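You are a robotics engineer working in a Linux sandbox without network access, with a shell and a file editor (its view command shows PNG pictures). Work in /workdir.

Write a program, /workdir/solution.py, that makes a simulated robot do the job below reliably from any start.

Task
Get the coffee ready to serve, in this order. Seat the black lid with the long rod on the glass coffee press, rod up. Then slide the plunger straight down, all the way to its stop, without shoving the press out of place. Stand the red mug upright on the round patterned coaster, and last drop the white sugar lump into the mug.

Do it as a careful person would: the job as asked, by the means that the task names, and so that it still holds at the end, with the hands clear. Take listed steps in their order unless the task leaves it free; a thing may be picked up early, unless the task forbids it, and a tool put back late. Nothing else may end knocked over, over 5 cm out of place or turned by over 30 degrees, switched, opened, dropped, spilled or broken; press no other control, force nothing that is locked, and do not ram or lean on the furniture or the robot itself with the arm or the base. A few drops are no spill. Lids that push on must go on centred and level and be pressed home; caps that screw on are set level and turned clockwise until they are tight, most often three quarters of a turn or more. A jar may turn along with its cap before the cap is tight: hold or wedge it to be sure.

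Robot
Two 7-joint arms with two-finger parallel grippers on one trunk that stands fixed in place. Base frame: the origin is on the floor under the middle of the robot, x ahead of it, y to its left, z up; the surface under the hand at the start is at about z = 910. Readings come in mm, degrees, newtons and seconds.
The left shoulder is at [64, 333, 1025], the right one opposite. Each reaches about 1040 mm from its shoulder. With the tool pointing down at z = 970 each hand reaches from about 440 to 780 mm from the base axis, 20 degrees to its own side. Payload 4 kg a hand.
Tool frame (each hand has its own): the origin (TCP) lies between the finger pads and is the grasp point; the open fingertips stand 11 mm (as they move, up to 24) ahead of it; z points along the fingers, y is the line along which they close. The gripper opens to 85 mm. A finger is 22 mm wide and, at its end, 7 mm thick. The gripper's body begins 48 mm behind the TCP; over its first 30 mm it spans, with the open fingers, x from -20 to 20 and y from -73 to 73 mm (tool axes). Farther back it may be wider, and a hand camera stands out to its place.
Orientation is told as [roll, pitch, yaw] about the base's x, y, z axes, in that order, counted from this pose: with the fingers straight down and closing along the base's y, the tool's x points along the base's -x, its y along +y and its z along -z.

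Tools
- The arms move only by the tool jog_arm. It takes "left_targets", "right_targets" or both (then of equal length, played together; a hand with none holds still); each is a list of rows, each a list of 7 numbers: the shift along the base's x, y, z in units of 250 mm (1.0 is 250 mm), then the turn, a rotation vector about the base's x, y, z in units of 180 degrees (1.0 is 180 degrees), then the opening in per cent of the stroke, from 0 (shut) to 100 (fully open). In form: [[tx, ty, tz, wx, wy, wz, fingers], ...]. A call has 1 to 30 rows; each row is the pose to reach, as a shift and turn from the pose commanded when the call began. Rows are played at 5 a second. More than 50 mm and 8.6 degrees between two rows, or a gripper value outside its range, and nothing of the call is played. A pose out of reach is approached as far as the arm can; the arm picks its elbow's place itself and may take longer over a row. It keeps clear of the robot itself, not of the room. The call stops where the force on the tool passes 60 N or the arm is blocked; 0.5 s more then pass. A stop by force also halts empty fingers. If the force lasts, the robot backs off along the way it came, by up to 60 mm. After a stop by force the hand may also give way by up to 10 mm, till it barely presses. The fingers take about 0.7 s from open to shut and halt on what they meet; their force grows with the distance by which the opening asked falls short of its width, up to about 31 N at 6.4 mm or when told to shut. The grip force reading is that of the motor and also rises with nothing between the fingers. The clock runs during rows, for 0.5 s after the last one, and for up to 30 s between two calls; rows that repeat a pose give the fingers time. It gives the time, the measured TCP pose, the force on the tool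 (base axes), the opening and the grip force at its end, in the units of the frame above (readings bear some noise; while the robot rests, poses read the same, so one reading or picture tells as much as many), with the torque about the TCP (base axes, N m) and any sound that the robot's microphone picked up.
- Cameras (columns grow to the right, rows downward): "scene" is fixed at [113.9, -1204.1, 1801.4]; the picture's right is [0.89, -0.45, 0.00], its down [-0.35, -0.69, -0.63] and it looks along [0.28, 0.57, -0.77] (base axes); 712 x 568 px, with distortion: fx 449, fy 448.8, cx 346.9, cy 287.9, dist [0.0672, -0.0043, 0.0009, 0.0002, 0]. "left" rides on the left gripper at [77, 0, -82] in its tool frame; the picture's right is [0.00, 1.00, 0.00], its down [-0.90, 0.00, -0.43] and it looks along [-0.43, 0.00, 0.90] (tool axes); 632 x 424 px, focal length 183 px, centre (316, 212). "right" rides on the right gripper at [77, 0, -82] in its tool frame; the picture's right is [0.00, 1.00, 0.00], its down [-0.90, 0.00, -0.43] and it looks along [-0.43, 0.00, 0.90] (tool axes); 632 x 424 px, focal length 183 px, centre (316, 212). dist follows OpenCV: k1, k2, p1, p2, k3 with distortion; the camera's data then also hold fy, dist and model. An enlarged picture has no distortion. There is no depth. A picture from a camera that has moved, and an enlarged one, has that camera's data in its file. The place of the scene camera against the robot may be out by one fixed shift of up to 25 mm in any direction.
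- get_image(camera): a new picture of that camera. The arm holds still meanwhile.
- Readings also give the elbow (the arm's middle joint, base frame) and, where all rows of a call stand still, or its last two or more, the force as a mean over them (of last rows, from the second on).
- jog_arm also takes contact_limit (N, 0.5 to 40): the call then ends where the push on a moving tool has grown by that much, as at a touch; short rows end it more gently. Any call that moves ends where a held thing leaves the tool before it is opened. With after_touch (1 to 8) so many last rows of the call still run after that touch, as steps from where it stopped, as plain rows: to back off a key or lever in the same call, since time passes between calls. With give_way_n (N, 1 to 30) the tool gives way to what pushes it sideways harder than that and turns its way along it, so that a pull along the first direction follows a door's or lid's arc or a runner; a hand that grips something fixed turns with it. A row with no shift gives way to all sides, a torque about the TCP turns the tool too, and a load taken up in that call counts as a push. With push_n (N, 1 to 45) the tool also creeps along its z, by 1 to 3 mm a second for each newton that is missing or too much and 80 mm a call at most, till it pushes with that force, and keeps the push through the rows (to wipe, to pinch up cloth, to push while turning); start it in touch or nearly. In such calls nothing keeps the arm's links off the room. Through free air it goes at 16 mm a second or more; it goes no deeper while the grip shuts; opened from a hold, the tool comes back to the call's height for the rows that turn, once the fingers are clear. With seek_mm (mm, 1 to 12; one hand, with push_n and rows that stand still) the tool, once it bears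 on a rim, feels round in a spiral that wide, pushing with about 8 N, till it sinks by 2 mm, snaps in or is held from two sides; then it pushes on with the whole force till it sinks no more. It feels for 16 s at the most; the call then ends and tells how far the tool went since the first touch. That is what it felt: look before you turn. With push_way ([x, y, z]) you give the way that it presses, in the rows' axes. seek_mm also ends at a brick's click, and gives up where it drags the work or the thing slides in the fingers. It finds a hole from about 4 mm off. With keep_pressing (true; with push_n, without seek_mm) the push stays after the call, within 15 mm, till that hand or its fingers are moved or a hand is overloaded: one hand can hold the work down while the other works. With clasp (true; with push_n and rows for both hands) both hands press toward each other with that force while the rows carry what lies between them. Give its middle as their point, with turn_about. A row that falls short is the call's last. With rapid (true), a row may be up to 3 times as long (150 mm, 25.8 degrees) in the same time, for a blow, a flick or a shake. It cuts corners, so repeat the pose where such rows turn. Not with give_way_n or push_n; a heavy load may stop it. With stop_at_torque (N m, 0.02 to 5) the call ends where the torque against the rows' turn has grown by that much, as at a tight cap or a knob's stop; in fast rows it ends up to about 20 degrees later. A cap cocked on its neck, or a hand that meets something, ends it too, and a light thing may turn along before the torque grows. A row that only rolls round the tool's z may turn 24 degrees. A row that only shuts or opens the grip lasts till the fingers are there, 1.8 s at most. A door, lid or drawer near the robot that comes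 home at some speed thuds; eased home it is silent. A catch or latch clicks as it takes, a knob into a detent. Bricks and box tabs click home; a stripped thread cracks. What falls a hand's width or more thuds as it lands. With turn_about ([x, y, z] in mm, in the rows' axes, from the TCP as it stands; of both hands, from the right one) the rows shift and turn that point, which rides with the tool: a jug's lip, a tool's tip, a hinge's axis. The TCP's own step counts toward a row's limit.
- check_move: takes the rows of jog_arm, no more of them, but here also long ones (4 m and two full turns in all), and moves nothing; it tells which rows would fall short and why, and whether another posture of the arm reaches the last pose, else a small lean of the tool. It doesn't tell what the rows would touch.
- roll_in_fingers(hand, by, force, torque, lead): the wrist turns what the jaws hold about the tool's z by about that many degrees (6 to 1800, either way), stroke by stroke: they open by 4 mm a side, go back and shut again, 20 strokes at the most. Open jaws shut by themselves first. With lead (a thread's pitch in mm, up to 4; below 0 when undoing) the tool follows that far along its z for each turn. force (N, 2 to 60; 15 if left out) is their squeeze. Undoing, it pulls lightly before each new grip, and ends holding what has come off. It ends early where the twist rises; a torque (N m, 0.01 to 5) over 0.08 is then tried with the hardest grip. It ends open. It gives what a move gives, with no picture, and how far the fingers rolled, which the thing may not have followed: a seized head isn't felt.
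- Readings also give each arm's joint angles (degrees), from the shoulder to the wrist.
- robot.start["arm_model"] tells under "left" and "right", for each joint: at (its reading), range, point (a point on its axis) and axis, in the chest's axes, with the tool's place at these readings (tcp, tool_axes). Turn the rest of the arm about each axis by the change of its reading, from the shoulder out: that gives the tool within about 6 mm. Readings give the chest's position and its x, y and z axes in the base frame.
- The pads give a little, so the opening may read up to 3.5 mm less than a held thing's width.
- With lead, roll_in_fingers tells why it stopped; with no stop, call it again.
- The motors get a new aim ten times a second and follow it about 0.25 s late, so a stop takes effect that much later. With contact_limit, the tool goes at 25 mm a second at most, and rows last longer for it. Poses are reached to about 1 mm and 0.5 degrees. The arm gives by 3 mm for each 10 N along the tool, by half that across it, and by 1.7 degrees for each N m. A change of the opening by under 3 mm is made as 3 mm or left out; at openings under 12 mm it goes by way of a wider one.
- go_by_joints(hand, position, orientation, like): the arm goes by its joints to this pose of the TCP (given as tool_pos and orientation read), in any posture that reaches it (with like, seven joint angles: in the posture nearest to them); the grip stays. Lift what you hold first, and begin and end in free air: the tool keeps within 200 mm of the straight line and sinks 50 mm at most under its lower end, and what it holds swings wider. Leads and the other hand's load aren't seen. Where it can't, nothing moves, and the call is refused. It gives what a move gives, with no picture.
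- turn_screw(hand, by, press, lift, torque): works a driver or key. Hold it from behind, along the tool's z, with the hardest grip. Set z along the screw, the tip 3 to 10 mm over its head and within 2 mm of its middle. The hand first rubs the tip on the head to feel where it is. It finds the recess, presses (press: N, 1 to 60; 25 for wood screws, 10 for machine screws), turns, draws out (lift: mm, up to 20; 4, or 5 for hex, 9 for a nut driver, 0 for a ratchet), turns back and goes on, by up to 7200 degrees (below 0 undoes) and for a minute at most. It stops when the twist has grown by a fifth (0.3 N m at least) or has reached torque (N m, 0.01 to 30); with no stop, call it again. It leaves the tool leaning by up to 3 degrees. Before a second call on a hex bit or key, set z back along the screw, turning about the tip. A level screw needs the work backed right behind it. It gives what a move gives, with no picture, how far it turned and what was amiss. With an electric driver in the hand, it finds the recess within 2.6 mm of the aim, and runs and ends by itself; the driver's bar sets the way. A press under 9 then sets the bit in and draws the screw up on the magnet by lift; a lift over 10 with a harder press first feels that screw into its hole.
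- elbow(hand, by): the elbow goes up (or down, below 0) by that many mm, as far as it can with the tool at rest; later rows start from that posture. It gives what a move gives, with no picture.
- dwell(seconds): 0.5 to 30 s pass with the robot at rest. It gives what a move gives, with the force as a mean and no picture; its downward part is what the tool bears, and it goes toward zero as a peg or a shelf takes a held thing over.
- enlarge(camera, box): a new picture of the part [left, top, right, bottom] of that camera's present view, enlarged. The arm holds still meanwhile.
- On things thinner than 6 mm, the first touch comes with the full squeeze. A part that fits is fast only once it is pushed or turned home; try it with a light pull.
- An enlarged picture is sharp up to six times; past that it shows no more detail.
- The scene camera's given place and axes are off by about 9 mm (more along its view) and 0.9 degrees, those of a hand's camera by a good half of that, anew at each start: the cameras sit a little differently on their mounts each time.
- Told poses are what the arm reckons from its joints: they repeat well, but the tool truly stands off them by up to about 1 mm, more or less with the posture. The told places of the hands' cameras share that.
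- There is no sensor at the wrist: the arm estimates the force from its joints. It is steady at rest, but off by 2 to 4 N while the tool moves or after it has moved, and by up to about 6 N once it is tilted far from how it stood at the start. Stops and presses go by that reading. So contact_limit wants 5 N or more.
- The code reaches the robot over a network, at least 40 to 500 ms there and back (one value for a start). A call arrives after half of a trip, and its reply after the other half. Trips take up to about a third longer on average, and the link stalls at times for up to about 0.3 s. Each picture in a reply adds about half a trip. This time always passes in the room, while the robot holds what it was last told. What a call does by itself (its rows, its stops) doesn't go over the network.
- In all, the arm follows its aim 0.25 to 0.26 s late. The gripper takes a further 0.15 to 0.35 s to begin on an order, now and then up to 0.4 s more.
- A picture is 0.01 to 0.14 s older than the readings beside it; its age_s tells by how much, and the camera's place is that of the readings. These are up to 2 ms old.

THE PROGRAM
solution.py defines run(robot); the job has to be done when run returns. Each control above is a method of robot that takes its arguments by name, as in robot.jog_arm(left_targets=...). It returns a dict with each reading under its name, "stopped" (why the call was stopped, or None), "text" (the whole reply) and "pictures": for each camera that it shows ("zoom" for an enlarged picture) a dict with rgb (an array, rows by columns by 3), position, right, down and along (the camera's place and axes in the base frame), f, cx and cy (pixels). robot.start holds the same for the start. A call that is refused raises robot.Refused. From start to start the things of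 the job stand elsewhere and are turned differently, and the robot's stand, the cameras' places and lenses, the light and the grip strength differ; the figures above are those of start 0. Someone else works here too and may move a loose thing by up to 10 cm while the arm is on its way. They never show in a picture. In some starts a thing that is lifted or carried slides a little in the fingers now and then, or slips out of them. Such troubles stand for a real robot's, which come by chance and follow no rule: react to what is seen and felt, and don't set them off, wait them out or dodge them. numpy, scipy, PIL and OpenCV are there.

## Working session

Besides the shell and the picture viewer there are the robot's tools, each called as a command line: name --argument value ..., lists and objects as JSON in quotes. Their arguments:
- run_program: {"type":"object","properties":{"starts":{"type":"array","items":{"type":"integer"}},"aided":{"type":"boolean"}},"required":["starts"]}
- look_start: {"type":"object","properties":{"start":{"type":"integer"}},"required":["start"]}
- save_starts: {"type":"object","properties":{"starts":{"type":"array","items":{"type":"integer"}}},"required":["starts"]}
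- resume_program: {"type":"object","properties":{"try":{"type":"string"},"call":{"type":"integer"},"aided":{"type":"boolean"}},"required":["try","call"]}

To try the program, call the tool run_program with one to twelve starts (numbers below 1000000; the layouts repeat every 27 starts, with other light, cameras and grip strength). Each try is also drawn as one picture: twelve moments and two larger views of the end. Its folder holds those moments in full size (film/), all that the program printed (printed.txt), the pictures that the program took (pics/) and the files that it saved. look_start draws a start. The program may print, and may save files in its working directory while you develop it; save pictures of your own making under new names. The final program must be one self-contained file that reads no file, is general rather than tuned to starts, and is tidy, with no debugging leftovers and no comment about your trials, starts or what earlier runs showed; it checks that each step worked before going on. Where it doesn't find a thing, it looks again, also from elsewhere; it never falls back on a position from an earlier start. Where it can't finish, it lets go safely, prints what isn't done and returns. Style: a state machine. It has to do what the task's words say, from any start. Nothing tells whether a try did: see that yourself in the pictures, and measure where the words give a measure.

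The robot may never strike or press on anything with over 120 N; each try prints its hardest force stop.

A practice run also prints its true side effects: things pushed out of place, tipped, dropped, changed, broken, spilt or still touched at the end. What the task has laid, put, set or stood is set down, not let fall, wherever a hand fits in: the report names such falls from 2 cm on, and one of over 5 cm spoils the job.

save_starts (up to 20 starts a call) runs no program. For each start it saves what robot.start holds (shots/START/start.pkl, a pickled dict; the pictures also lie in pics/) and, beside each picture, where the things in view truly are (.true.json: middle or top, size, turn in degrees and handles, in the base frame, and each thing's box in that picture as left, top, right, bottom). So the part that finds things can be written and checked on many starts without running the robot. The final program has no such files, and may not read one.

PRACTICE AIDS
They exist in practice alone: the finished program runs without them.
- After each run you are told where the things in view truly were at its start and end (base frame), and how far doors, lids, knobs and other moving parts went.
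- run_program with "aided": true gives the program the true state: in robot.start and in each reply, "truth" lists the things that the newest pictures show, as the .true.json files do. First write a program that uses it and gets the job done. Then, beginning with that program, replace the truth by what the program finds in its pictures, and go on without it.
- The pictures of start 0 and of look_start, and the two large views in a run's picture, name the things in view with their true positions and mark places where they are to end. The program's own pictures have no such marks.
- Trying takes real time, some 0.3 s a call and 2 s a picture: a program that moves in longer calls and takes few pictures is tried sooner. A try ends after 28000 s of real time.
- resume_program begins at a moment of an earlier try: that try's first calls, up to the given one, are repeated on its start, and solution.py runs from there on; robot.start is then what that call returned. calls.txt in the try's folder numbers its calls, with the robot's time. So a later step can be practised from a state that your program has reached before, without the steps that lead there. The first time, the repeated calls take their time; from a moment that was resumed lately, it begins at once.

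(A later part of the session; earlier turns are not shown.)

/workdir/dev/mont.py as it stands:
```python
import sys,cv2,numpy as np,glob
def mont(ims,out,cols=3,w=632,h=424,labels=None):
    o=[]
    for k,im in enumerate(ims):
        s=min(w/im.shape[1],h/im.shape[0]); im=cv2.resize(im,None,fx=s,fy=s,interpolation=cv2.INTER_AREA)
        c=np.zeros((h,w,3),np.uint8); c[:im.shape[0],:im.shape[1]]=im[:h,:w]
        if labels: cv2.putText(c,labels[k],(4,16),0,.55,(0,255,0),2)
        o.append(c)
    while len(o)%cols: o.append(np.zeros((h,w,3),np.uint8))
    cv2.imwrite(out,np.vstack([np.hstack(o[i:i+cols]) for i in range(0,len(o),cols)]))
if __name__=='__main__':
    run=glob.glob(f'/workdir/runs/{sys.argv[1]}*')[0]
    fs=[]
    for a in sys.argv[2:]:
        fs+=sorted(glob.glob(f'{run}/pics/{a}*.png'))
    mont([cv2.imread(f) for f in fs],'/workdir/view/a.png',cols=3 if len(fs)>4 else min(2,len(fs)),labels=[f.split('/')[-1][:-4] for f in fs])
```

```bash
cd /workdir && sed -n 312,392p src/p5.py; cat src/p1.py src/p3.py
```

```text
    def load_middle(self):
        return self.arm.place + self.arm.axes @ self.load.middle

    def let_go(self, rise, opening=STROKE):
        """Open the fingers clear of what they hold and draw them straight up."""
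        self.arm.grip(opening)
        self.load = None
        self.arm.move(raised(self.arm.pose, rise), step=15.0)

    def set_down(self, pose):
        """Lower the load until it stands, at about the given pose."""
        for _ in range(3):
            if not self.arm.lower(raised(pose, -5), 7) or self.arm.place[2] < pose[2] + 4:
                break
        self.feel_load()

    def put_back(self):
        home = self.load.home
        if self.arm.place[2] > home[2] + 2 * CARRY:
            self.arm.move(raised(self.arm.pose, 30), step=10.0)
            for pose in self.beside(self.arm.pose, 125)[::-1]:
                self.travel(pose)
        self.travel(raised(home, CARRY))
        self.set_down(home)

    def recover(self):
        """After a setback: put back what is still held, open the fingers and rise clear."""
        try:
            if self.load and "left the tool" not in (self.arm.reply.get("stopped") or ""):
                self.feel_load()
                self.put_back()
        except Setback as setback:
            print(f"While putting the {self.load.name} back: {setback}")
        if self.arm.opening < 2 and not self.load:
            self.arm.move(raised(self.arm.pose, 30))
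        self.let_go(np.clip(COUNTER + 380 - self.arm.place[2], 0, 100))

    # ---- states

    def get_ready(self):
        """See on which side the things stand, and bring that side's hand over the counter."""
        grid = Grid(self.robot.start["chest position"], 1200, 4)
        scene, seen = self.robot.start["pictures"]["scene"], []
        for _ in range(3):
            views = [View(scene)]
            seen = [place for score in (mug_score, coaster_score) for place in
                    peaks(score(views, grid) * (grid.xy[..., 0] > 150), grid, 0.7, 1)]
            if seen:
                break
            scene = self.robot.get_image(camera="scene")["pictures"]["scene"]
        if not seen:
            raise Setback("the scene camera shows neither the mug nor the coaster")
        sides = ["left", "right"] if seen[0][1] > 0 else ["right", "left"]
        arm, idle = (Arm(self.robot, side) for side in sides)
        self.arm, self.room = arm, Room(arm.shoulder, [arm.shoulder, arm.place, idle.place])
        self.planner = Planner(arm, self.room)
        self.look(self.robot.start["pictures"][arm.side])

        idle.jog(np.array([300, 200 * idle.sign, 1220]), idle.axes, step=45.0)
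        outward = arm.outward(np.mean([p for p in seen if apart(p, seen[0]) < 700], 0))
        home = pose_of(at_height(arm.shoulder + 400 * unit(outward), COUNTER + 315), outward, 25)
        arm.jog(home[:3], turn(UP * (outward - arm.outward(arm.place))) @ arm.axes, step=40.0)
        arm.arrange(home)
        for tilt in (25, 45):
            arm.settle(pose_of(home[:3], outward, tilt))
            self.look()
        for view in self.views:
            self.room.carve(view)
        self.room.find_edge()
        self.survey()
        return State.PICK_LID

    def plan_carry(self, name, ways):
        """Choose a grip and a release from ways of (cost, grips, releases), one for each tilt."""
        plans, posts, balls = [], self.posts(name), hand_balls(STROKE)
        for cost, grips, releases in ways:
            first, grip = self.planner.choose(grips, posts, balls)
            second, release = self.planner.choose(releases, posts, balls)
            plans.append((cost + first + second, grip, release))
        cost, grip, release = min(plans, key=lambda plan: plan[0])
        if not np.isfinite(cost):
"""Get the coffee ready: lid on the press, plunger down, mug on the coaster, sugar in the mug.

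Lengths are in mm, angles in degrees and forces in N, in the robot's base frame.
"""
from collections import Counter, namedtuple
from enum import Enum
from itertools import product

import cv2
import numpy as np
from scipy import ndimage
from scipy.optimize import least_squares
from scipy.spatial.transform import Rotation

UP = np.array([0.0, 0.0, 1.0])
COUNTER = 910.0

# Sizes of the things. Heights count from each thing's own base.
LID_RADIUS, LID_BRIM, LID_SKIRT = 50.0, 18.8, 12.0
ROD_WIDTH, KNOB_MIDDLE, KNOB_TOP, PLUNGER_TRAVEL = 5.0, 179.0, 187.0, 130.0
PRESS_HEIGHT, BAND_RADIUS, BAND_TOP = 165.0, 47.9, 125.5
MUG_RADIUS, MUG_BORE, MUG_HEIGHT, HANDLE_REACH = 40.0, 37.1, 90.0, 79.0
MUG_FLOOR_RADIUS, MUG_DEPTH = 35.0, 83.0
COASTER_RADIUS, COASTER_HEIGHT = 46.0, 6.0
SUGAR_WIDTH, SUGAR_HEIGHT = 16.0, 12.0

# The arm and the gripper.
UPPER_ARM, FOREARM, HAND = 420.8, 314.3, 309.5
STROKE = 85.0


# ------------------------------------------------------------------ geometry

def unit(angle):
    """Level unit vectors for the given bearings."""
    a = np.radians(angle)
    return np.stack([np.cos(a), np.sin(a), np.zeros_like(a)], -1)


def bearing(vector):
    return np.degrees(np.arctan2(vector[..., 1], vector[..., 0]))


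def wrap(angle, period=360.0):
    return (angle + period / 2) % period - period / 2


def at_height(point, z):
    return np.array([point[0], point[1], z], float)


def apart(a, b):
    """Level distance between two places."""
    return float(np.hypot(a[0] - b[0], a[1] - b[1]))


def turn(rotation_vector):
    return Rotation.from_rotvec(rotation_vector, degrees=True).as_matrix()


def tool_axes(heading, tilt):
    """Fingers leaning from straight down toward `heading`, jaws level, camera on top."""
    tilt = np.radians(tilt)[..., None]
    x = unit(heading) * np.cos(tilt) + UP * np.sin(tilt)
    z = unit(heading) * np.sin(tilt) - UP * np.cos(tilt)
    return np.stack([x, np.cross(z, x), z], -1)


def pose_of(place, heading, tilt):
    """A pose is [x, y, z, heading, tilt] of the tool."""
    return np.array([*place, heading, tilt], float)


def raised(pose, by):
    return pose + np.array([0, 0, by, 0, 0])


FINGERS_DOWN = tool_axes(180.0, 0.0)


class Setback(Exception):
    """A step did not work out; the message tells what was seen or felt."""


class Missing(Setback):
    """A thing was searched for from many places, in vain."""


# ------------------------------------------------------------------ finding things
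# A *_score function rates every cell of a grid from 0 to 1 as the place of that thing.

def darkness(view):
    return ramp(view.light, 0.55, 0.35) * ramp(view.red, 0.4, 0.25)


def mug_colour(view):
    return ramp(view.red, 0.1, 0.25) * ramp(view.yellow - 0.45 * view.red, 0.06, 0.0)


def over_views(scores):
    """Mean over the views that show a cell, a little lower where few of them do."""
    return np.nansum(scores, 0) / (np.isfinite(scores).sum(0) + 0.05 * len(scores))


def bare_in_any(views, grid, z=COUNTER):
    return np.max([np.nan_to_num(view.plan(view.bare, grid, z)) for view in views], 0)


def lid_score(views, grid):
    z, scores = COUNTER + LID_BRIM, []
    for view in views:
        dark = view.plan(darkness(view), grid, z)
        halo = grid.ring_mean(view.plan(view.bare, grid, z), 58, 68)
        scores.append(ramp(grid.ring_mean(dark, 0, 45), 0.5, 0.95) * ramp(halo, 0.2, 0.7)
                      * ramp(grid.ring_mean(dark, 56, 72), 0.55, 0.2))
    return over_views(scores)


def press_score(views, grid):
    """The glass looks different from every side, but it always hides a round patch."""
    bare = bare_in_any(views, grid)
    grey = over_views([grid.ring_mean(view.plan(ramp(view.red, 0.25, 0.12), grid, z), 0, 36)
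                       for view in views for z in (COUNTER + 15, COUNTER + 60)])
    low = grid.ring_mean(bare_in_any(views, grid, COUNTER + 120), 0, 44)
    hugged = grid.ring_mean(bare, 53, 59) - 3 * grid.ring_mean(bare, 0, 46)
    return ramp(hugged, 0.1, 0.7) * ramp(grey, 0.5, 0.8) * ramp(low, 0.4, 0.1)


def band_score(views, grid):
    """From nearly overhead the press shows as a black band within pale glass."""
    scores = []
    for view in views:
        black = view.plan(ramp(view.light, 0.35, 0.15), grid, COUNTER + BAND_TOP)
        band = grid.ring_mean(black, 42, 47) - grid.ring_mean(black, 49, 55)
        scores.append(ramp(band, 0.1, 0.5) * ramp(grid.ring_mean(black, 0, 40), 0.3, 0.6))
    return over_views(scores)


def mug_score(views, grid):
    z, scores = COUNTER + MUG_HEIGHT, []
    for view in views:
        red = cv2.dilate(mug_colour(view), np.ones((3, 3)))
        pale = ramp(view.red, 0.25, 0.12) * ramp(view.light, 0.12, 0.25)
        rim = grid.ring_mean(view.plan(red, grid, z), 36, 42)
        inside = grid.ring_mean(view.plan(pale, grid, z), 0, 32)
        halo = grid.ring_mean(view.plan(view.bare, grid, z), 50, 80)
        scores.append(ramp(rim, 0.3, 0.9) * ramp(inside, 0.6, 0.95) * ramp(halo, 0.02, 0.25))
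    return over_views(scores)


def coaster_score(views, grid):
    """A flower: a pink heart within orange petals within a pale border."""
    z, scores = COUNTER + COASTER_HEIGHT, []
    for view in views:
        red, yellow = view.plan(view.red, grid, z), view.plan(view.yellow, grid, z)
        heart = grid.ring_mean(red - yellow, 0, 9) - grid.ring_mean(red - yellow, 16, 25)
        petals = grid.ring_mean(red + yellow, 14, 25) - grid.ring_mean(red + yellow, 38, 44)
        halo = grid.ring_mean(view.plan(view.bare, grid, z), 56, 68)
        scores.append(ramp(heart, 0.02, 0.2) * ramp(petals, 0.05, 0.3) * ramp(halo, 0.1, 0.6))
    return over_views(scores)


def sugar_score(views, grid):
    """A small pale spot within its own shade."""
    z, scores = COUNTER + SUGAR_HEIGHT, []
    for view in views:
        light = view.plan(np.log(view.light + 0.05), grid, z)
        spot = grid.ring_mean(light, 0, 7) - grid.ring_mean(light, 10, 14)
        other = np.maximum(darkness(view), ramp(np.abs(view.red) + np.abs(view.yellow), 0.1, 0.2))
        clean = ramp(grid.ring_mean(view.plan(other, grid, z), 0, 16), 0.15, 0.04)
        scores.append(ramp(spot, 0.0, 0.15) * clean)
    return over_views(scores) * ramp(grid.ring_mean(bare_in_any(views, grid), 16, 26), 0.5, 0.8)


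def peaks(score, grid, least, count=3):
    """The best places of a score map, best first and well apart."""
    score, places = np.nan_to_num(score), []
    while len(places) < count and score.max() >= least:
        near = grid.distance(grid.xy[np.unravel_index(score.argmax(), score.shape)])
        top = (near < 15) & (score > 0.9 * score.max())
        places.append(grid.xy[top].mean(0))
        score = np.where(near < 60, 0, score)
    return places


Circle = namedtuple("Circle", "centre support")


def fit_circle(view, image, centre, radius, reach, rise=0.08, any_height=False):
    """Fit a level circle across which `image` rises outward, within `reach` mm of a guess.

    Its height is kept as guessed unless `any_height` asks for it from the apparent size.
    The support is the share of the circle's unhidden part that lies on such an edge.
    """
    spokes = unit(np.arange(0.0, 360.0, 3.0))
    image = np.where(view.covered, np.nan, image).astype(np.float32)
    guess = np.array(centre, float)
    free = [1, 1, any_height]

    def outline(shift):
        uv = view.project(guess + shift * free + radius * spokes)
        outward = view.project(guess + shift * free + (radius + 1) * spokes) - uv
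        scale = np.linalg.norm(outward, axis=1)
        return uv, outward / scale[:, None], scale

    def gaps(shift):
        uv, normals, scale = outline(shift)
        return ((found - uv) * normals).sum(1) / scale * (size > rise)

    shift = np.zeros(3)
    for width in (reach, reach / 2, 1.5, 1.0):
        uv, normals, scale = outline(shift)
        found, size = rising_edges(image, uv, normals, max(1.5, round(width * np.median(scale))))
        shift = least_squares(lambda s: np.r_[gaps(s), s / 100], shift,
                              loss="cauchy", f_scale=max(0.3, width / 5)).x
    seen = np.isfinite(sample(image, uv[None])[0]).sum()
    on_edge = ((size > rise) & (np.abs(gaps(shift)) < 1.0)).sum()
    return Circle(guess + shift * free, on_edge / max(seen, 0.4 * len(spokes)))


def handle_bearing(views, base):
    """The way that the handle points from the axis of the mug that stands on `base`."""
    bearings = np.arange(-180.0, 180.0, 2.0)
    loop = np.array([[52, 74], [60, 73], [68, 68], [73, 58], [74, 48], [73, 38], [68, 26]])
    points = base + unit(bearings)[:, None] * loop[:, :1] + UP * loop[:, 1:]
    aside = 13 * unit(bearings + 90)[:, None]
    scores = []
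    for view in views:
        red = np.where(view.covered, np.nan, mug_colour(view)).astype(np.float32)
        on, left, right = (sample(red, view.project(points + k * aside)) for k in (0, 1, -1))
        scores.append(np.nan_to_num(on - (left + right) / 2).mean(1))
    score = ndimage.gaussian_filter1d(np.mean(scores, 0), 1.5, mode="wrap")
    return bearings[score.argmax()], score.max()


Square = namedtuple("Square", "centre bearing contrast")


def fit_square(view, place, z, reach):
    """The sugar lump's top: the square whose weakest sides still show the clearest edges."""
    grid = Grid(place, reach + 14, 0.5)
    light = view.plan(np.log(view.light + 0.05), grid, z)
    light = np.where(np.isfinite(light), light, np.median(np.log(view.light + 0.05)))
    stamp = Grid((0, 0), 13, 0.5).xy
    best = Square(None, 0.0, 0.0)
    for angle in np.arange(0.0, 90.0, 4.0):
        sides = []
        for side in angle + np.arange(4) * 90:
            out, along = stamp @ unit(side)[:2] - SUGAR_WIDTH / 2, stamp @ unit(side + 90)[:2]
            kernel = -out * np.exp(-(out / 0.8) ** 2) * ramp(np.abs(along), 7, 6)
            kernel = np.where(kernel > 0, kernel / kernel.clip(0).sum(),
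                              kernel / (-kernel).clip(0).sum())
            sides.append(np.abs(cv2.filter2D(light, -1, kernel)))
        score = np.sqrt(np.sqrt(np.prod(sides, 0))) * (grid.distance(place) < reach)
        if score.max() > best.contrast:
            cell = np.unravel_index(score.argmax(), score.shape)
            best = Square(at_height(grid.xy[cell], z), angle, score.max())
    return best
```

```bash
cd /workdir && cat src/p2.py src/p4.py; cat dev/lib.py dev/harness.py
```

```text
# ------------------------------------------------------------------ pictures

def sample(image, uv):
    """Image values at pixel coordinates; NaN outside the picture."""
    uv = np.float32(uv - 0.5)
    return cv2.remap(image, uv[..., 0], uv[..., 1], cv2.INTER_LINEAR,
                     borderMode=cv2.BORDER_CONSTANT, borderValue=(np.nan,) * 3)


def rising_edges(image, uv, normals, reach):
    """The steepest rise within `reach` pixels along each normal: its place and its size."""
    steps = np.arange(-reach - 1.5, reach + 1.51, 0.5)
    profile = sample(image, uv[:, None] + steps[:, None] * normals[:, None])
    rise = np.nan_to_num(profile[:, 4:] - profile[:, :-4])
    rows, best = np.arange(len(uv)), rise[:, 1:-1].argmax(1) + 1
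    before, peak, after = rise[rows, best - 1], rise[rows, best], rise[rows, best + 1]
    shift = np.clip(0.5 * (before - after) / np.minimum(before - 2 * peak + after, -1e-6), -1, 1)
    return uv + (steps[best + 2] + 0.5 * shift)[:, None] * normals, peak


def ramp(value, low, high):
    return np.clip((value - low) / (high - low), 0, 1)


class Mount:
    """Where the hand camera sits on the gripper, measured from the gripper's own outline."""

    ORIGIN = np.array([77.0, 0.0, -81.5])
    AXES = turn([0, -25.5, 0]) @ np.array([[0.0, -1, 0], [1, 0, 0], [0, 0, 1]])
    # Straight edges of one half of the open gripper, in the tool frame.
    EDGES = np.array([[[11.81, -72.66, -54.53], [12.34, -73.67, -42.06]],
                      [[10.10, -48.52, 9.43], [10.04, -43.53, 9.19]],
                      [[7.50, -42.52, 10.57], [-8.50, -42.64, 10.45]],
                      [[-11.17, -43.10, 5.30], [-11.37, -43.13, -22.70]],
                      [[9.76, -13.03, -48.02], [9.58, -7.93, -47.97]],
                      [[9.85, -5.19, -48.83], [9.95, -0.17, -50.17]]])

    def __init__(self):
        self.offset = np.zeros(6)
        self.brightest = 0.0
        self.quality = 0.0

    def pose(self, offset=None):
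        offset = self.offset if offset is None else offset
        return self.ORIGIN + offset[:3], self.AXES @ turn(offset[3:])

    def project(self, picture, points, offset=None):
        origin, axes = self.pose(offset)
        local = (points - origin) @ axes
        return [picture["cx"], picture["cy"]] + picture["f"] * local[..., :2] / local[..., 2:]

    def calibrate(self, picture):
        """Refit with one more picture of the open gripper. The dark fingers stay where they
        are while the background changes, so the brightest of all pictures shows them best."""
        self.brightest = np.maximum(self.brightest, np.float32(picture["rgb"]).mean(2) / 255)
        ends = np.concatenate([self.EDGES, self.EDGES[:, ::-1] * [1, -1, 1]])
        points = np.linspace(ends[:, 0], ends[:, 1], 8, axis=1)

        def outline(offset):
            uv = self.project(picture, points, offset)
            along = uv[:, -1] - uv[:, 0]
            normals = along[:, ::-1] * [1, -1] / np.linalg.norm(along, axis=1, keepdims=True)
            return uv.reshape(-1, 2), np.repeat(normals, 8, 0)

        def misfit(offset):
            uv, normals = outline(offset)
            gaps = ((found - uv) * normals).sum(1) * (rise > 0.06)
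            return np.r_[gaps / 0.3, offset[:3] / 5, offset[3:] / 0.5]

        shifts = np.array(list(product(np.arange(-15, 15.1, 1.25), repeat=3)))
        uv = self.project(picture, points.reshape(-1, 3) - shifts[:, None], np.zeros(6))
        step = 2.5 * outline(np.zeros(6))[1]
        contrast = sample(self.brightest, uv + step) - sample(self.brightest, uv - step)
        best = np.nan_to_num(contrast).clip(-0.2, 0.2).sum(1).argmax()
        self.offset = np.r_[shifts[best], 0, 0, 0]
        for reach in (5, 3, 2, 1.5):
            found, rise = rising_edges(self.brightest, *outline(self.offset), reach)
            fit = least_squares(misfit, self.offset, loss="cauchy", f_scale=reach)
            self.offset = fit.x
        self.quality = np.mean((rise > 0.06) & (np.abs(fit.fun[:-6]) < 2))
        if self.quality < 0.5:
            self.offset = np.zeros(6)

    def hidden(self, picture, opening):
        """Mask of the pixels that the gripper covers."""
        half = np.array([[14, -73, -66], [14, -75, -35], [14, -56, -24], [11, -52, 11],
                         [11, -42, 11], [-11, -42, 11], [-11, -42, -26], [-13, -33, -42],
                         [10, -15, -47]], float)
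        half[1:8] += np.array([0, 0.5, 0.15]) * (STROKE - opening)
        uv = self.project(picture, np.concatenate([half, half[::-1] * [1, -1, 1]]))
        mask = np.zeros(picture["rgb"].shape[:2], np.uint8)
        cv2.fillPoly(mask, [np.int32(np.concatenate([uv, uv[[-1, 0]] + [0, 2000]]))], 1)
        return cv2.dilate(mask, np.ones((7, 7), np.uint8)) > 0


class View:
    """One picture with its camera's pose, colours balanced on the white counter."""

    def __init__(self, picture, mount=None, tool=None, opening=STROKE):
        self.picture, self.mount, self.tool = picture, mount, tool
        self.f, self.centre = picture["f"], np.array([picture["cx"], picture["cy"]])
        rgb = np.float32(picture["rgb"]) / 255
        if np.any(picture.get("dist", 0)):
            lens = np.array([[self.f, 0, self.centre[0]], [0, self.f, self.centre[1]], [0, 0, 1]])
            given = lens.copy()
            given[1, 1] = picture.get("fy", self.f)
            rgb = cv2.undistort(rgb, given, np.array(picture["dist"], float), None, lens)
        self.covered = mount.hidden(picture, opening) if mount else np.zeros(rgb.shape[:2], bool)

        soft = cv2.GaussianBlur(rgb, (0, 0), 1.2)
        grey = soft.mean(2)
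        slope = np.hypot(*np.gradient(grey)) / (grey + 0.05)
        plain = (cv2.blur(slope, (9, 9)) < 0.015) & (soft.min(2) > 0.6 * soft.max(2))
        plain &= grey > 0.6 * np.percentile(grey, 97)
        white = np.median(soft[plain] if plain.any() else soft.reshape(-1, 3), 0)
        r, g, b = np.moveaxis(rgb / white, 2, 0)
        self.light = (r + g + b) / 3
        self.red = (r - g) / (r + 0.1)
        self.yellow = (g - b) / (r + 0.1)

        glare = soft.min(2) > 0.8
        soft /= white
        bare = (soft.mean(2) > 0.45) & (glare | (soft.min(2) > 0.8 * soft.max(2))) & (slope < 0.07)
        bare = cv2.morphologyEx(np.uint8(bare & ~self.covered), cv2.MORPH_OPEN, np.ones((5, 5)))
        labels = ndimage.label(bare)[0]
        areas = np.bincount(labels.ravel(), plain.ravel()) * (np.arange(labels.max() + 1) > 0)
        self.bare = np.float32(areas[labels] > 0.15 * areas.max())

    def pose(self):
        if self.mount is None:
            axes = np.column_stack([self.picture[k] for k in ("right", "down", "along")])
            return np.array(self.picture["position"], float), axes
        (place, axes), (origin, camera) = self.tool, self.mount.pose()
        return place + axes @ origin, axes @ camera

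    def project(self, points):
        origin, axes = self.pose()
        local = (points - origin) @ axes
        return self.centre + self.f * local[..., :2] / np.maximum(local[..., 2:], 1e-2)

    def on_plane(self, uv, z):
        origin, axes = self.pose()
        rays = np.insert((uv - self.centre) / self.f, 2, 1.0, -1) @ axes.T
        return origin + rays * (z - origin[2]) / rays[..., 2:]

    def plan(self, image, grid, z):
        """An image as it lies on the level plane z, over a grid; NaN where it is not seen."""
        seen = np.where(self.covered, np.nan, image).astype(np.float32)
        return sample(seen, self.project(grid.points(z)))


class Grid:
    """Square cells around a place; the first index runs along x, the second along y."""

    def __init__(self, middle, half, cell):
        self.cell = cell
        self.corner = np.array(middle[:2], float) - half
        steps = np.arange(0, 2 * half + cell / 2, cell)
        self.xy = self.corner + np.stack(np.meshgrid(steps, steps, indexing="ij"), -1)

    def points(self, z):
        return np.insert(self.xy, 2, z, -1)

    def distance(self, place):
        return np.linalg.norm(self.xy - place[:2], axis=-1)

    def ring_mean(self, plan, inner, outer):
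        """Mean of a plan over a ring around each cell; NaN where most of the ring is unseen."""
        radius = Grid((0, 0), np.ceil(outer / self.cell) * self.cell, self.cell).distance([0, 0])
        kernel = np.float32((radius >= inner) & (radius <= outer))
        total, share = (cv2.filter2D(np.float32(layer), -1, kernel / kernel.sum(),
                                     borderType=cv2.BORDER_CONSTANT)
                        for layer in (np.nan_to_num(plan), np.isfinite(plan)))
        return np.where(share > 0.55, total / np.maximum(share, 0.1), np.nan)


# ------------------------------------------------------------------ free space

Post = namedtuple("Post", "place radius top")


class Room:
    """How high the clutter may stand in each cell, from where bare counter was seen past it."""

    LEVELS = COUNTER + np.arange(0.0, 461.0, 10.0)

    def __init__(self, shoulder, start_places):
        self.grid = Grid(shoulder, 1150, 10)
        self.shoulder, self.start_places = shoulder, np.array(start_places)[:, :2]
        self.heights = np.full(self.grid.xy.shape[:2], np.inf)
        self.edge = None
        self.open_air = np.zeros(self.heights.shape, bool)
        self.field = None

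    def carve(self, view):
        for z in self.LEVELS[self.LEVELS < view.pose()[0][2] - 60]:
            free = view.plan(view.bare, self.grid, z) > 0.5
            self.heights[free] = np.minimum(self.heights[free], z)
        self.field = None

    def clear(self, place, radius):
        """Take a thing of the job off the map; such things are kept as posts instead."""
        self.heights[self.grid.distance(place) < radius] = COUNTER
        self.field = None

    def find_edge(self):
        """Mark the air before the counter's front edge, and beside it where the arms began."""
        top = self.grid.xy[(self.heights == COUNTER) & (self.grid.distance(self.shoulder) < 1000)]
        ways, offsets = unit(np.arange(0.0, 360.0))[:, :2], np.arange(50.0, 600.0, 2.5)
        counts = np.array([np.histogram(top @ way, offsets)[0] for way in ways], float)
        steps = ndimage.gaussian_filter1d(counts, 4, order=1)
        way, offset = np.unravel_index(steps.argmax(), steps.shape)
        inward, front = ways[way], offsets[offset]
        strip = top[np.abs(top @ inward - front - 70) < 50]
        if len(strip) < 100:
            raise Setback("the counter is not in view")
        along = np.array([-inward[1], inward[0]])
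        along *= np.sign((strip.mean(0) - self.shoulder[:2]) @ along)
        end = np.percentile(strip @ along, 1)
        beside = (self.grid.xy @ along < end + 20)
        beside &= self.grid.xy @ inward < (self.start_places @ inward).max() + 90
        self.open_air = (self.grid.xy @ inward < front + 20) | beside
        begin = front * inward + max(end + 120, self.shoulder[:2] @ along) * along
        self.edge = begin, along, inward
        self.field = None

    def work_area(self, grid):
        """Weights from 0 to 1 for the cells of a grid: on the counter's front part, in reach."""
        begin, _, inward = self.edge
        depth = (grid.xy - begin) @ inward
        return (depth > -10) * ramp(depth, 540, 380) * (grid.distance(self.shoulder) < 1070)

    def spots(self, round_):
        """Places along the counter to look down on; other ones in each round."""
        begin, along, inward = self.edge
        steps = np.array([0, 230, 460]) + (0, 110, 40)[round_ % 3]
        return begin + np.outer(steps, along) + (150, 230, 70)[round_ % 3] * inward

    def gaps(self, points, posts):
        """Distance from each point to the clutter and the posts; the counter does not count."""
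        if self.field is None:
            heights = np.where(self.open_air, COUNTER, self.heights)
            solid = heights[..., None] > np.maximum(self.LEVELS, COUNTER + 25)
            self.field = np.float32(ndimage.distance_transform_edt(~solid) * self.grid.cell)
        cells = (points - at_height(self.grid.corner, COUNTER)) / self.grid.cell
        gaps = ndimage.map_coordinates(self.field, np.moveaxis(cells, -1, 0), order=1,
                                       mode="nearest")
        for place, radius, top in posts:
            aside = np.linalg.norm(points[..., :2] - place[:2], axis=-1) - radius
            gaps = np.minimum(gaps, np.hypot(aside.clip(0), (points[..., 2] - top).clip(0)))
        return gaps


# ------------------------------------------------------------------ the arm

def hand_balls(opening):
    """Balls [x, y, z, radius] in the tool frame that cover the gripper, camera and wrist."""
    half = opening / 2
    paired = [[0, half + 4, 8, 13], [0, half + 8, -14, 15], [0, 0.55 * half + 30, -42, 21],
              [0, 0.2 * half + 44, -66, 21], [0, 22, -105, 42], [45, 18, -140, 38]]
    single = [[0, 0, -78, 32], [77, 0, -82, 26], [-45, 0, -110, 18],
              [0, 0, -155, 50], [0, 0, -205, 50], [0, 0, -255, 50]]
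    return np.concatenate([paired, np.array(paired) * [1, -1, 1, 1], single])


def roll_bend_roll(axes, first_small):
    """Angles about z, y and z that give these axes, with one of the two rolls within 90."""
    first, last = bearing(axes[..., :, 2]), 180 - bearing(axes[..., 2, :])
    bend = np.degrees(np.arccos(axes[..., 2, 2].clip(-1, 1)))
    flip = np.abs(wrap(first if first_small else last)) > 90
    return wrap(first + 180 * flip), np.where(flip, -bend, bend), wrap(last + 180 * flip)


class Arm:
    """One arm: its readings, its least twisted posture for a pose, and its moves."""

    SWIVELS = np.radians(np.arange(-48.0, 49.0, 4.0))[:, None]

    def __init__(self, robot, side):
        self.robot, self.side = robot, side
        self.sign = 1 if side == "left" else -1
        self.shoulder = np.array(robot.start["chest position"]) + [64, 333 * self.sign, 0]
        self.reply = robot.start
        self.asked = STROKE       # the opening last asked for
        self.aim = self.place     # the place last asked for; the rows of a move count from it

    def reading(self, name):
        return np.array(self.reply[f"{self.side}_{name}"], float)

    @property
    def place(self):
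        return self.reading("tool_pos")

    @property
    def axes(self):
        angles = self.reading("orientation")
        return Rotation.from_euler("xyz", angles, degrees=True).as_matrix() @ FINGERS_DOWN

    @property
    def pose(self):
        x, y, z = self.axes.T
        return pose_of(self.place, bearing(np.cross(UP, y)), np.degrees(np.arctan2(x[2], -z[2])))

    @property
    def opening(self):
        return float(self.reading("grip_width"))

    @property
    def force(self):
        return self.reading("wrist_force")

    def outward(self, place):
        return bearing(np.asarray(place)[..., :2] - self.shoulder[:2])

    def postures(self, poses):
        """Joint angles, elbows, wrists, a measure of strain, and the margin to the arm's limits."""
        axes = tool_axes(poses[:, 3], poses[:, 4])
        wrist = poses[:, :3] - HAND * axes[..., 2]
        span = (wrist - self.shoulder)[:, None]
        length = np.linalg.norm(span, axis=-1, keepdims=True)
        line, aside = span / length, unit(bearing(span) + 90)
        bulge = np.cos(self.SWIVELS) * np.cross(line, aside) + np.sin(self.SWIVELS) * aside
        along = (UPPER_ARM ** 2 + length ** 2 - FOREARM ** 2) / (2 * length)
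        elbow = along * line + np.sqrt((UPPER_ARM ** 2 - along ** 2).clip(1)) * bulge
        hinge = np.cross(bulge, line)
        upper, fore = (np.stack([np.cross(hinge, z), hinge, z], -1)
                       for z in (elbow / UPPER_ARM, (span - elbow) / FOREARM))
        j1, j2, j3 = roll_bend_roll(upper, first_small=False)
        j4 = np.degrees(np.arccos((upper[..., 2] * fore[..., 2]).sum(-1).clip(-1, 1)))
        j5, j6, j7 = roll_bend_roll(fore.swapaxes(-1, -2) @ (axes[:, None] * [-1, -1, 1]), True)
        best = np.arange(len(poses)), (j3 ** 2 + j5 ** 2).argmin(1)
        s = self.sign
        joints = np.stack([-s * j1, j2, s * j3, j4, s * j5, j6, s * j7], -1)[best]

        length = length.ravel()
        ahead = (span[:, 0] * unit(self.outward(poses))).sum(1)
        strain = (length - 690).clip(0) + (290 - length).clip(0) + (130 - ahead).clip(0) / 2
        strain += (np.abs(joints[:, 5]) - 100).clip(0) + (joints[:, [2, 4]] ** 2).sum(1) / 300
        margins = 2 * (727 - length), length - 258, ahead - 60, 2 * (112 - np.abs(joints[:, 5]))
        return joints, self.shoulder + elbow[best], wrist, strain, np.min(margins, 0)

    def jog(self, place, axes, step=25.0, rests=1, **guard):
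        """Move along a straight line, easing in and out. Returns why it stopped, if it did."""
        while True:
            shift = place - self.aim
            spin = Rotation.from_matrix(axes @ self.axes.T).as_rotvec(degrees=True)
            spin *= np.linalg.norm(spin) > 0.8    # a smaller turn only adds its own error
            needed = 1.6 * max(np.linalg.norm(shift) / step, np.linalg.norm(spin) / 7, 0.1)
            count = int(min(np.ceil(needed), 30 - rests))
            shares = (1 - np.cos(np.pi * np.arange(1, count + 1) / count)) / 2
            shares = np.append(shares, np.ones(rests)) * min(1.0, count / needed)
            rows = [[*(share * shift / 250), *(share * spin / 180), 100 * self.asked / STROKE]
                    for share in shares]
            self.reply = self.robot.jog_arm(**{f"{self.side}_targets": np.array(rows).tolist()},
                                            **guard)
            self.note_aim(self.aim + shares[-1] * shift)
            moved = np.linalg.norm(shift) - np.linalg.norm(place - self.place)
            if self.reply["stopped"] or count >= needed or moved < 10:
                return self.reply["stopped"]

    def note_aim(self, aim):
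        """Each move ends a little off its aim by chance; only a large or steady miss is real."""
        miss = self.place - aim
        real = self.reply["stopped"] or np.linalg.norm(miss) > 1.5
        self.aim = aim + miss * (1.0 if real else 0.3)

    def move(self, pose, **how):
        stopped = self.jog(pose[:3], tool_axes(pose[3], pose[4]), **how)
        if stopped:
            raise Setback(f"a move was stopped: {stopped}")

    def settle(self, pose):
        """Move to a pose and take out what is left of the error."""
        for _ in range(2):
            if np.linalg.norm(self.aim - pose[:3]) + np.abs(wrap(self.pose - pose)[3:]).max() > 1.2:
                self.move(pose, step=12.0, rests=2)

    def lower(self, place, force):
        """Shift slowly toward a place, until the tool meets `force`; tells whether it did."""
        return bool(self.jog(place[:3], self.axes, step=8.0, rests=2, contact_limit=force))

    def grip(self, opening):
        self.asked = opening
        self.jog(self.aim, self.axes, rests=4)
        return self.opening

    def arrange(self, pose):
        """Go to a nearby pose by the joints if the arm has drifted from its planned posture."""
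        joints = self.postures(pose[None])[0][0]
        if np.abs(joints - self.reading("joint angles")).max() > 10:
            angles = Rotation.from_matrix(tool_axes(pose[3], pose[4]) @ FINGERS_DOWN.T)
            self.reply = self.robot.go_by_joints(
                hand=self.side, position=pose[:3].tolist(), like=joints.tolist(),
                orientation=angles.as_euler("xyz", degrees=True).tolist())
            self.note_aim(pose[:3])
            if self.reply["stopped"]:
                raise Setback(f"a move was stopped: {self.reply['stopped']}")


class Planner:
    """Rates poses and routes by the arm's strain and its distance from everything around."""

    def __init__(self, arm, room):
        self.arm, self.room = arm, room

    def rate(self, poses, posts, balls):
        """The cost of each pose, and the least gap that the arm and its load keep there."""
        _, elbow, wrist, strain, margin = self.arm.postures(poses)
        axes = tool_axes(poses[:, 3], poses[:, 4])
        hand = poses[:, None, :3] + balls[:, :3] @ axes.swapaxes(1, 2)
        fore = np.linspace(wrist, elbow, 6, axis=1)
        upper = np.linspace(elbow, self.arm.shoulder, 8, axis=1)[:, 1:6]
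        radii = np.r_[balls[:, 3], 50, 50, 50, 50, 55, 72, 65, 58, 55, 55, 55]
        gaps = self.room.gaps(np.concatenate([hand, fore, upper], 1), posts) - radii
        crowding = ((45 - gaps).clip(0) ** 2).sum(1) / 60 + 20 * (10 - gaps).clip(0).sum(1)
        return strain + crowding, np.minimum(gaps.min(1), margin)

    def choose(self, options, posts, balls):
        """The cheapest of (cost, poses) options with its whole cost; (inf, None) if none is safe."""
        if not options:
            return np.inf, None
        poses = np.array([poses for _, poses in options])
        cost, gap = (v.reshape(poses.shape[:2]) for v in self.rate(poses.reshape(-1, 5), posts, balls))
        total = np.where(gap.min(1) > 0, [own for own, _ in options] + cost.mean(1), np.inf)
        return (total.min(), poses[total.argmin()]) if np.isfinite(total.min()) else (np.inf, None)

    def route(self, start, goal, posts, balls):
        """Waypoints to the goal: straight, or raised and drawn in toward the shoulder."""
        start, goal = start.copy(), goal.copy()
        for pose in (start, goal):
            outward = self.arm.outward(pose)
            pose[3] = outward + wrap(pose[3] - outward)
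        routes = [np.linspace(start, goal, 4)]
        for early, late, rise, pull in product((0, 0.3, 0.6), (0.7, 1), (0, 60, 130, 220),
                                               (0, 70, 140, 220)):
            vias = start + np.outer([early, late], goal - start)
            vias[:, 2] = max(start[2], goal[2]) + rise
            vias[:, :3] -= pull * unit(self.arm.outward(vias))
            routes.append(np.array([start, *vias, goal]))
        routes = np.array(routes)
        poses = np.linspace(routes[:, :-1], routes[:, 1:], 12, axis=2)
        cost, gap = (v.reshape(poses.shape[:3]) for v in self.rate(poses.reshape(-1, 5), posts, balls))
        lengths = np.linalg.norm(np.diff(routes, axis=1) * [1, 1, 1, 2, 2], axis=2)
        total = ((40 + cost.mean(2)) * (lengths + 1)).sum(1)
        total[0] *= 0.85
        ends = min(0, gap[0, 0, 0], gap[0, -1, -1])
        total[gap.min((1, 2)) < ends - 8] = np.inf
        if not np.isfinite(total.min()):
            raise Setback("there is no clear way for the arm")
        return routes[total.argmin()] if total.argmin() else np.array([start, goal])

import sys,time,pickle,json,glob; sys.path.insert(0,'dev')
from mont import mont
for _f in sorted(glob.glob('/workdir/src/p*.py')): exec(compile(open(_f).read(),_f,'exec'))
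np.set_printoptions(precision=2,suppress=True,linewidth=200)
def body(t,off): return np.array(t['centre'])-off*unit(t['yaw'])
def posof(T):
    o={}
    for k,n,off in(('lid','cafetiere lid',0),('press','cafetiere',24.5),('mug','mug',19.5),('coaster','coaster',0),('sugar','sugar lump',0)):
        if T.get(n): o[k]=body(T[n],off); o[k+'_yaw']=T[n]['yaw']
    return o
def scenes(rng=range(40)):
    for s in rng:
        d=pickle.load(open(f'shots/{s}/start.pkl','rb'))
        T={t['name']:t for t in json.load(open(f'shots/{s}/pics/000_scene.true.json'))['things']}
        yield s,View(d['pictures']['scene']),posof(T)
def surveys(verbose=False):
    for r in sorted(glob.glob('runs/006_*')):
        d=pickle.load(open(r+'/rec.pkl','rb')); m=Mount(); V={}
        for c in d['rec']:
            if c['f']<200 and c['tag']!='shut':
                m.calibrate(c); q=m.quality
                if verbose and c['tag'] in('hub','press','coaster'): print(r,c['tag'],m.offset,round(q,2))
        for c in d['rec']: V[c['tag']]=View(c,m,(c['p'],c['R']),c['w'])
        yield r[9:],V,posof(d['T'])
def show(v):
    im=v.picture['rgb'][...,::-1].copy()
    im[v.bare>0]=im[v.bare>0]*[.7,1,.7]; im[v.covered]=im[v.covered]*.6+[90,0,0]
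    return im
def ev(s,g,p,tol):
    d=g.distance(p); 
    if np.isnan(s[d<tol]).all(): t=np.nan
    else: t=np.nanmax(s[d<tol])
    s=np.nan_to_num(s); f=np.where(d>70,s,0); i=np.unravel_index(f.argmax(),f.shape)
    return f"{t:.2f}/{f.max():.2f}"+(f"@{g.xy[i].astype(int).tolist()}".replace(' ','') if f.max()>.6*t else '')
def recs(run):
    d=pickle.load(open(glob.glob(f'runs/{run}*')[0]+'/rec.pkl','rb')); m=Mount()
    if d['rec']: m.offset=d['rec'][-1]['mount']; m.quality=1
    for r in d['rec']: r['pic']['rgb']=cv2.imdecode(r['pic']['rgb'],1)
    d['view']=lambda i:View(d['rec'][i]['pic'],m,d['rec'][i]['tool'],d['rec'][i]['w']); d['mount']=m
    return d
def roomimg(h,air,corner,T=None):
    x=np.where(np.isfinite(h),np.clip((h-910)/460,0,1),1); im=cv2.applyColorMap((x*255).astype('u1'),cv2.COLORMAP_JET); im[~np.isfinite(h)]=0; im[air]=im[air]//3+150
    im=cv2.resize(im,None,fx=4,fy=4,interpolation=0)
    for k in('lid','mug','press','coaster','sugar'):
        if T and k in T: p=((T[k][:2]-corner)/10*4+2).astype(int); cv2.circle(im,(p[1],p[0]),4 if k=='sugar' else 18,(255,255,255),1)
    im=im[400:]; im=im[:,:560] if corner[1]<-1150 else im[:,320:720]
    return np.ascontiguousarray(im[::-1,::-1])


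# ---- dev harness (not part of the final program)
import pickle as _pk, time as _tm, traceback as _tb
_run = run
def run(robot):
    L = open('log.txt', 'w'); REC = []; T = {}; J = [None]; now = [0]
    def log(*a): print(f'{now[0]:.0f}', *a, file=L, flush=True)
    np.set_printoptions(precision=1, suppress=True, linewidth=200)
    NM = {'cafetiere lid': ('lid', 0), 'cafetiere': ('press', 24.5), 'mug': ('mug', 19.5), 'coaster': ('coaster', 0), 'sugar lump': ('sugar', 0), 'cafetiere plunger': ('rod', 0)}
    def tr(r):
        for t in r.get('truth', []) or []:
            if t['name'] in NM:
                k, off = NM[t['name']]; p = np.array(t['centre']) - off * unit(float(t.get('yaw', 0)))
                if k in T and np.linalg.norm(p - T[k]) > 2 and not (J[0] and J[0].load and J[0].load.name in (k, 'lid')): log('TRUTH moved', k, T[k], '->', p)
                T[k] = p; T[k + '_yaw'] = t.get('yaw')
    tr(robot.start)
    class P:
        Refused = robot.Refused; start = robot.start
        def __getattr__(s, n):
            def f(**k):
                r = getattr(robot, n)(**k); tr(r); now[0] = r.get('time_s', now[0])
                if J[0] and J[0].arm and n in ('jog_arm', 'go_by_joints'):
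                    h = J[0].arm.side
                    log('   ', n[:3], np.array(r[h + '_tool_pos']), 'F', np.array(r[h + '_wrist_force']).round(), 'w', r[h + '_grip_width'], 'q', np.array(r[h + '_joint angles']).round().astype(int), k.get('contact_limit', ''), r['stopped'] or '', *[l for l in r['text'].split('\n') if 'sound' in l or 'heard' in l])
                return r
            return f
    def wrapm(cls, n, after):
        o = getattr(cls, n)
        def f(s, *a, **k):
            if cls is Job: J[0] = s
            if after is None: log('==', n)
            r = o(s, *a, **k)
            if after: after(s, r, *a)
            return r
        f.__name__ = n; setattr(cls, n, f)
    for n in 'get_ready pick_lid seat_lid plunge pick_mug place_mug pick_sugar drop_sugar check recover'.split(): wrapm(Job, n, None)
    def rec(s, v, pic):
        REC.append(dict(pic=dict(pic), tool=v.tool, w=s.arm.opening, T=dict(T), load=s.load and s.load.name, mount=s.mount.offset.copy(), t=now[0])); log('pic', len(REC) - 1, s.arm.pose, f'f{pic["f"]:.0f}', f'q{s.mount.quality:.2f}')
    wrapm(Job, 'view_of', rec)
    wrapm(Job, 'measure', lambda s, r, n, v, g: log('measure', n, r, s.places.get(n), 'err', (s.places[n] - T[n])[:2] if r and n in T else None))
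    wrapm(Job, 'survey', lambda s, r: log('leads', {k: [(p.round().tolist(), round(apart(p, T[k])) if k in T else None) for p in v] for k, v in s.leads.items()}))
    wrapm(Job, 'lid_brim', lambda s, r, v, g: log('brim', r, 'err', None if r is None or 'lid' not in T else r - T['lid'] + [0, 0, 3], 'lid-press', T['lid'] - T['press'] if 'press' in T and 'lid' in T else None))
    wrapm(Planner, 'route', lambda s, r, *a: log('route', *r))
    _oc = Job.mug_is_on_coaster
    def oc(s, v):
        s.zoom(v, at_height(s.places['mug'], 935), 45); REC[-1]['tag'] = 'inmug'; return _oc(s, v)
    Job.mug_is_on_coaster = oc
    oi = Setback.__init__
    def si(s, *a): oi(s, *a); log('SETBACK', *a)
    Setback.__init__ = si
    import builtins; globals()["print"] = lambda *a, **k: builtins.print(*a, **k) if k or not a[0] in ("unmoved", "under") else log(*a)
    try: _run(P())
    except Exception: log(_tb.format_exc()); print('CRASH', _tb.format_exc()[-300:])
    log('cpu', _tm.process_time())
    for r in REC: r['pic']['rgb'] = cv2.imencode('.png', r['pic']['rgb'])[1]
    _pk.dump(dict(rec=REC, side=J[0].arm and J[0].arm.side, room=J[0].room and (J[0].room.heights, J[0].room.open_air, J[0].room.grid.corner)), open('rec.pkl', 'wb'))
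```

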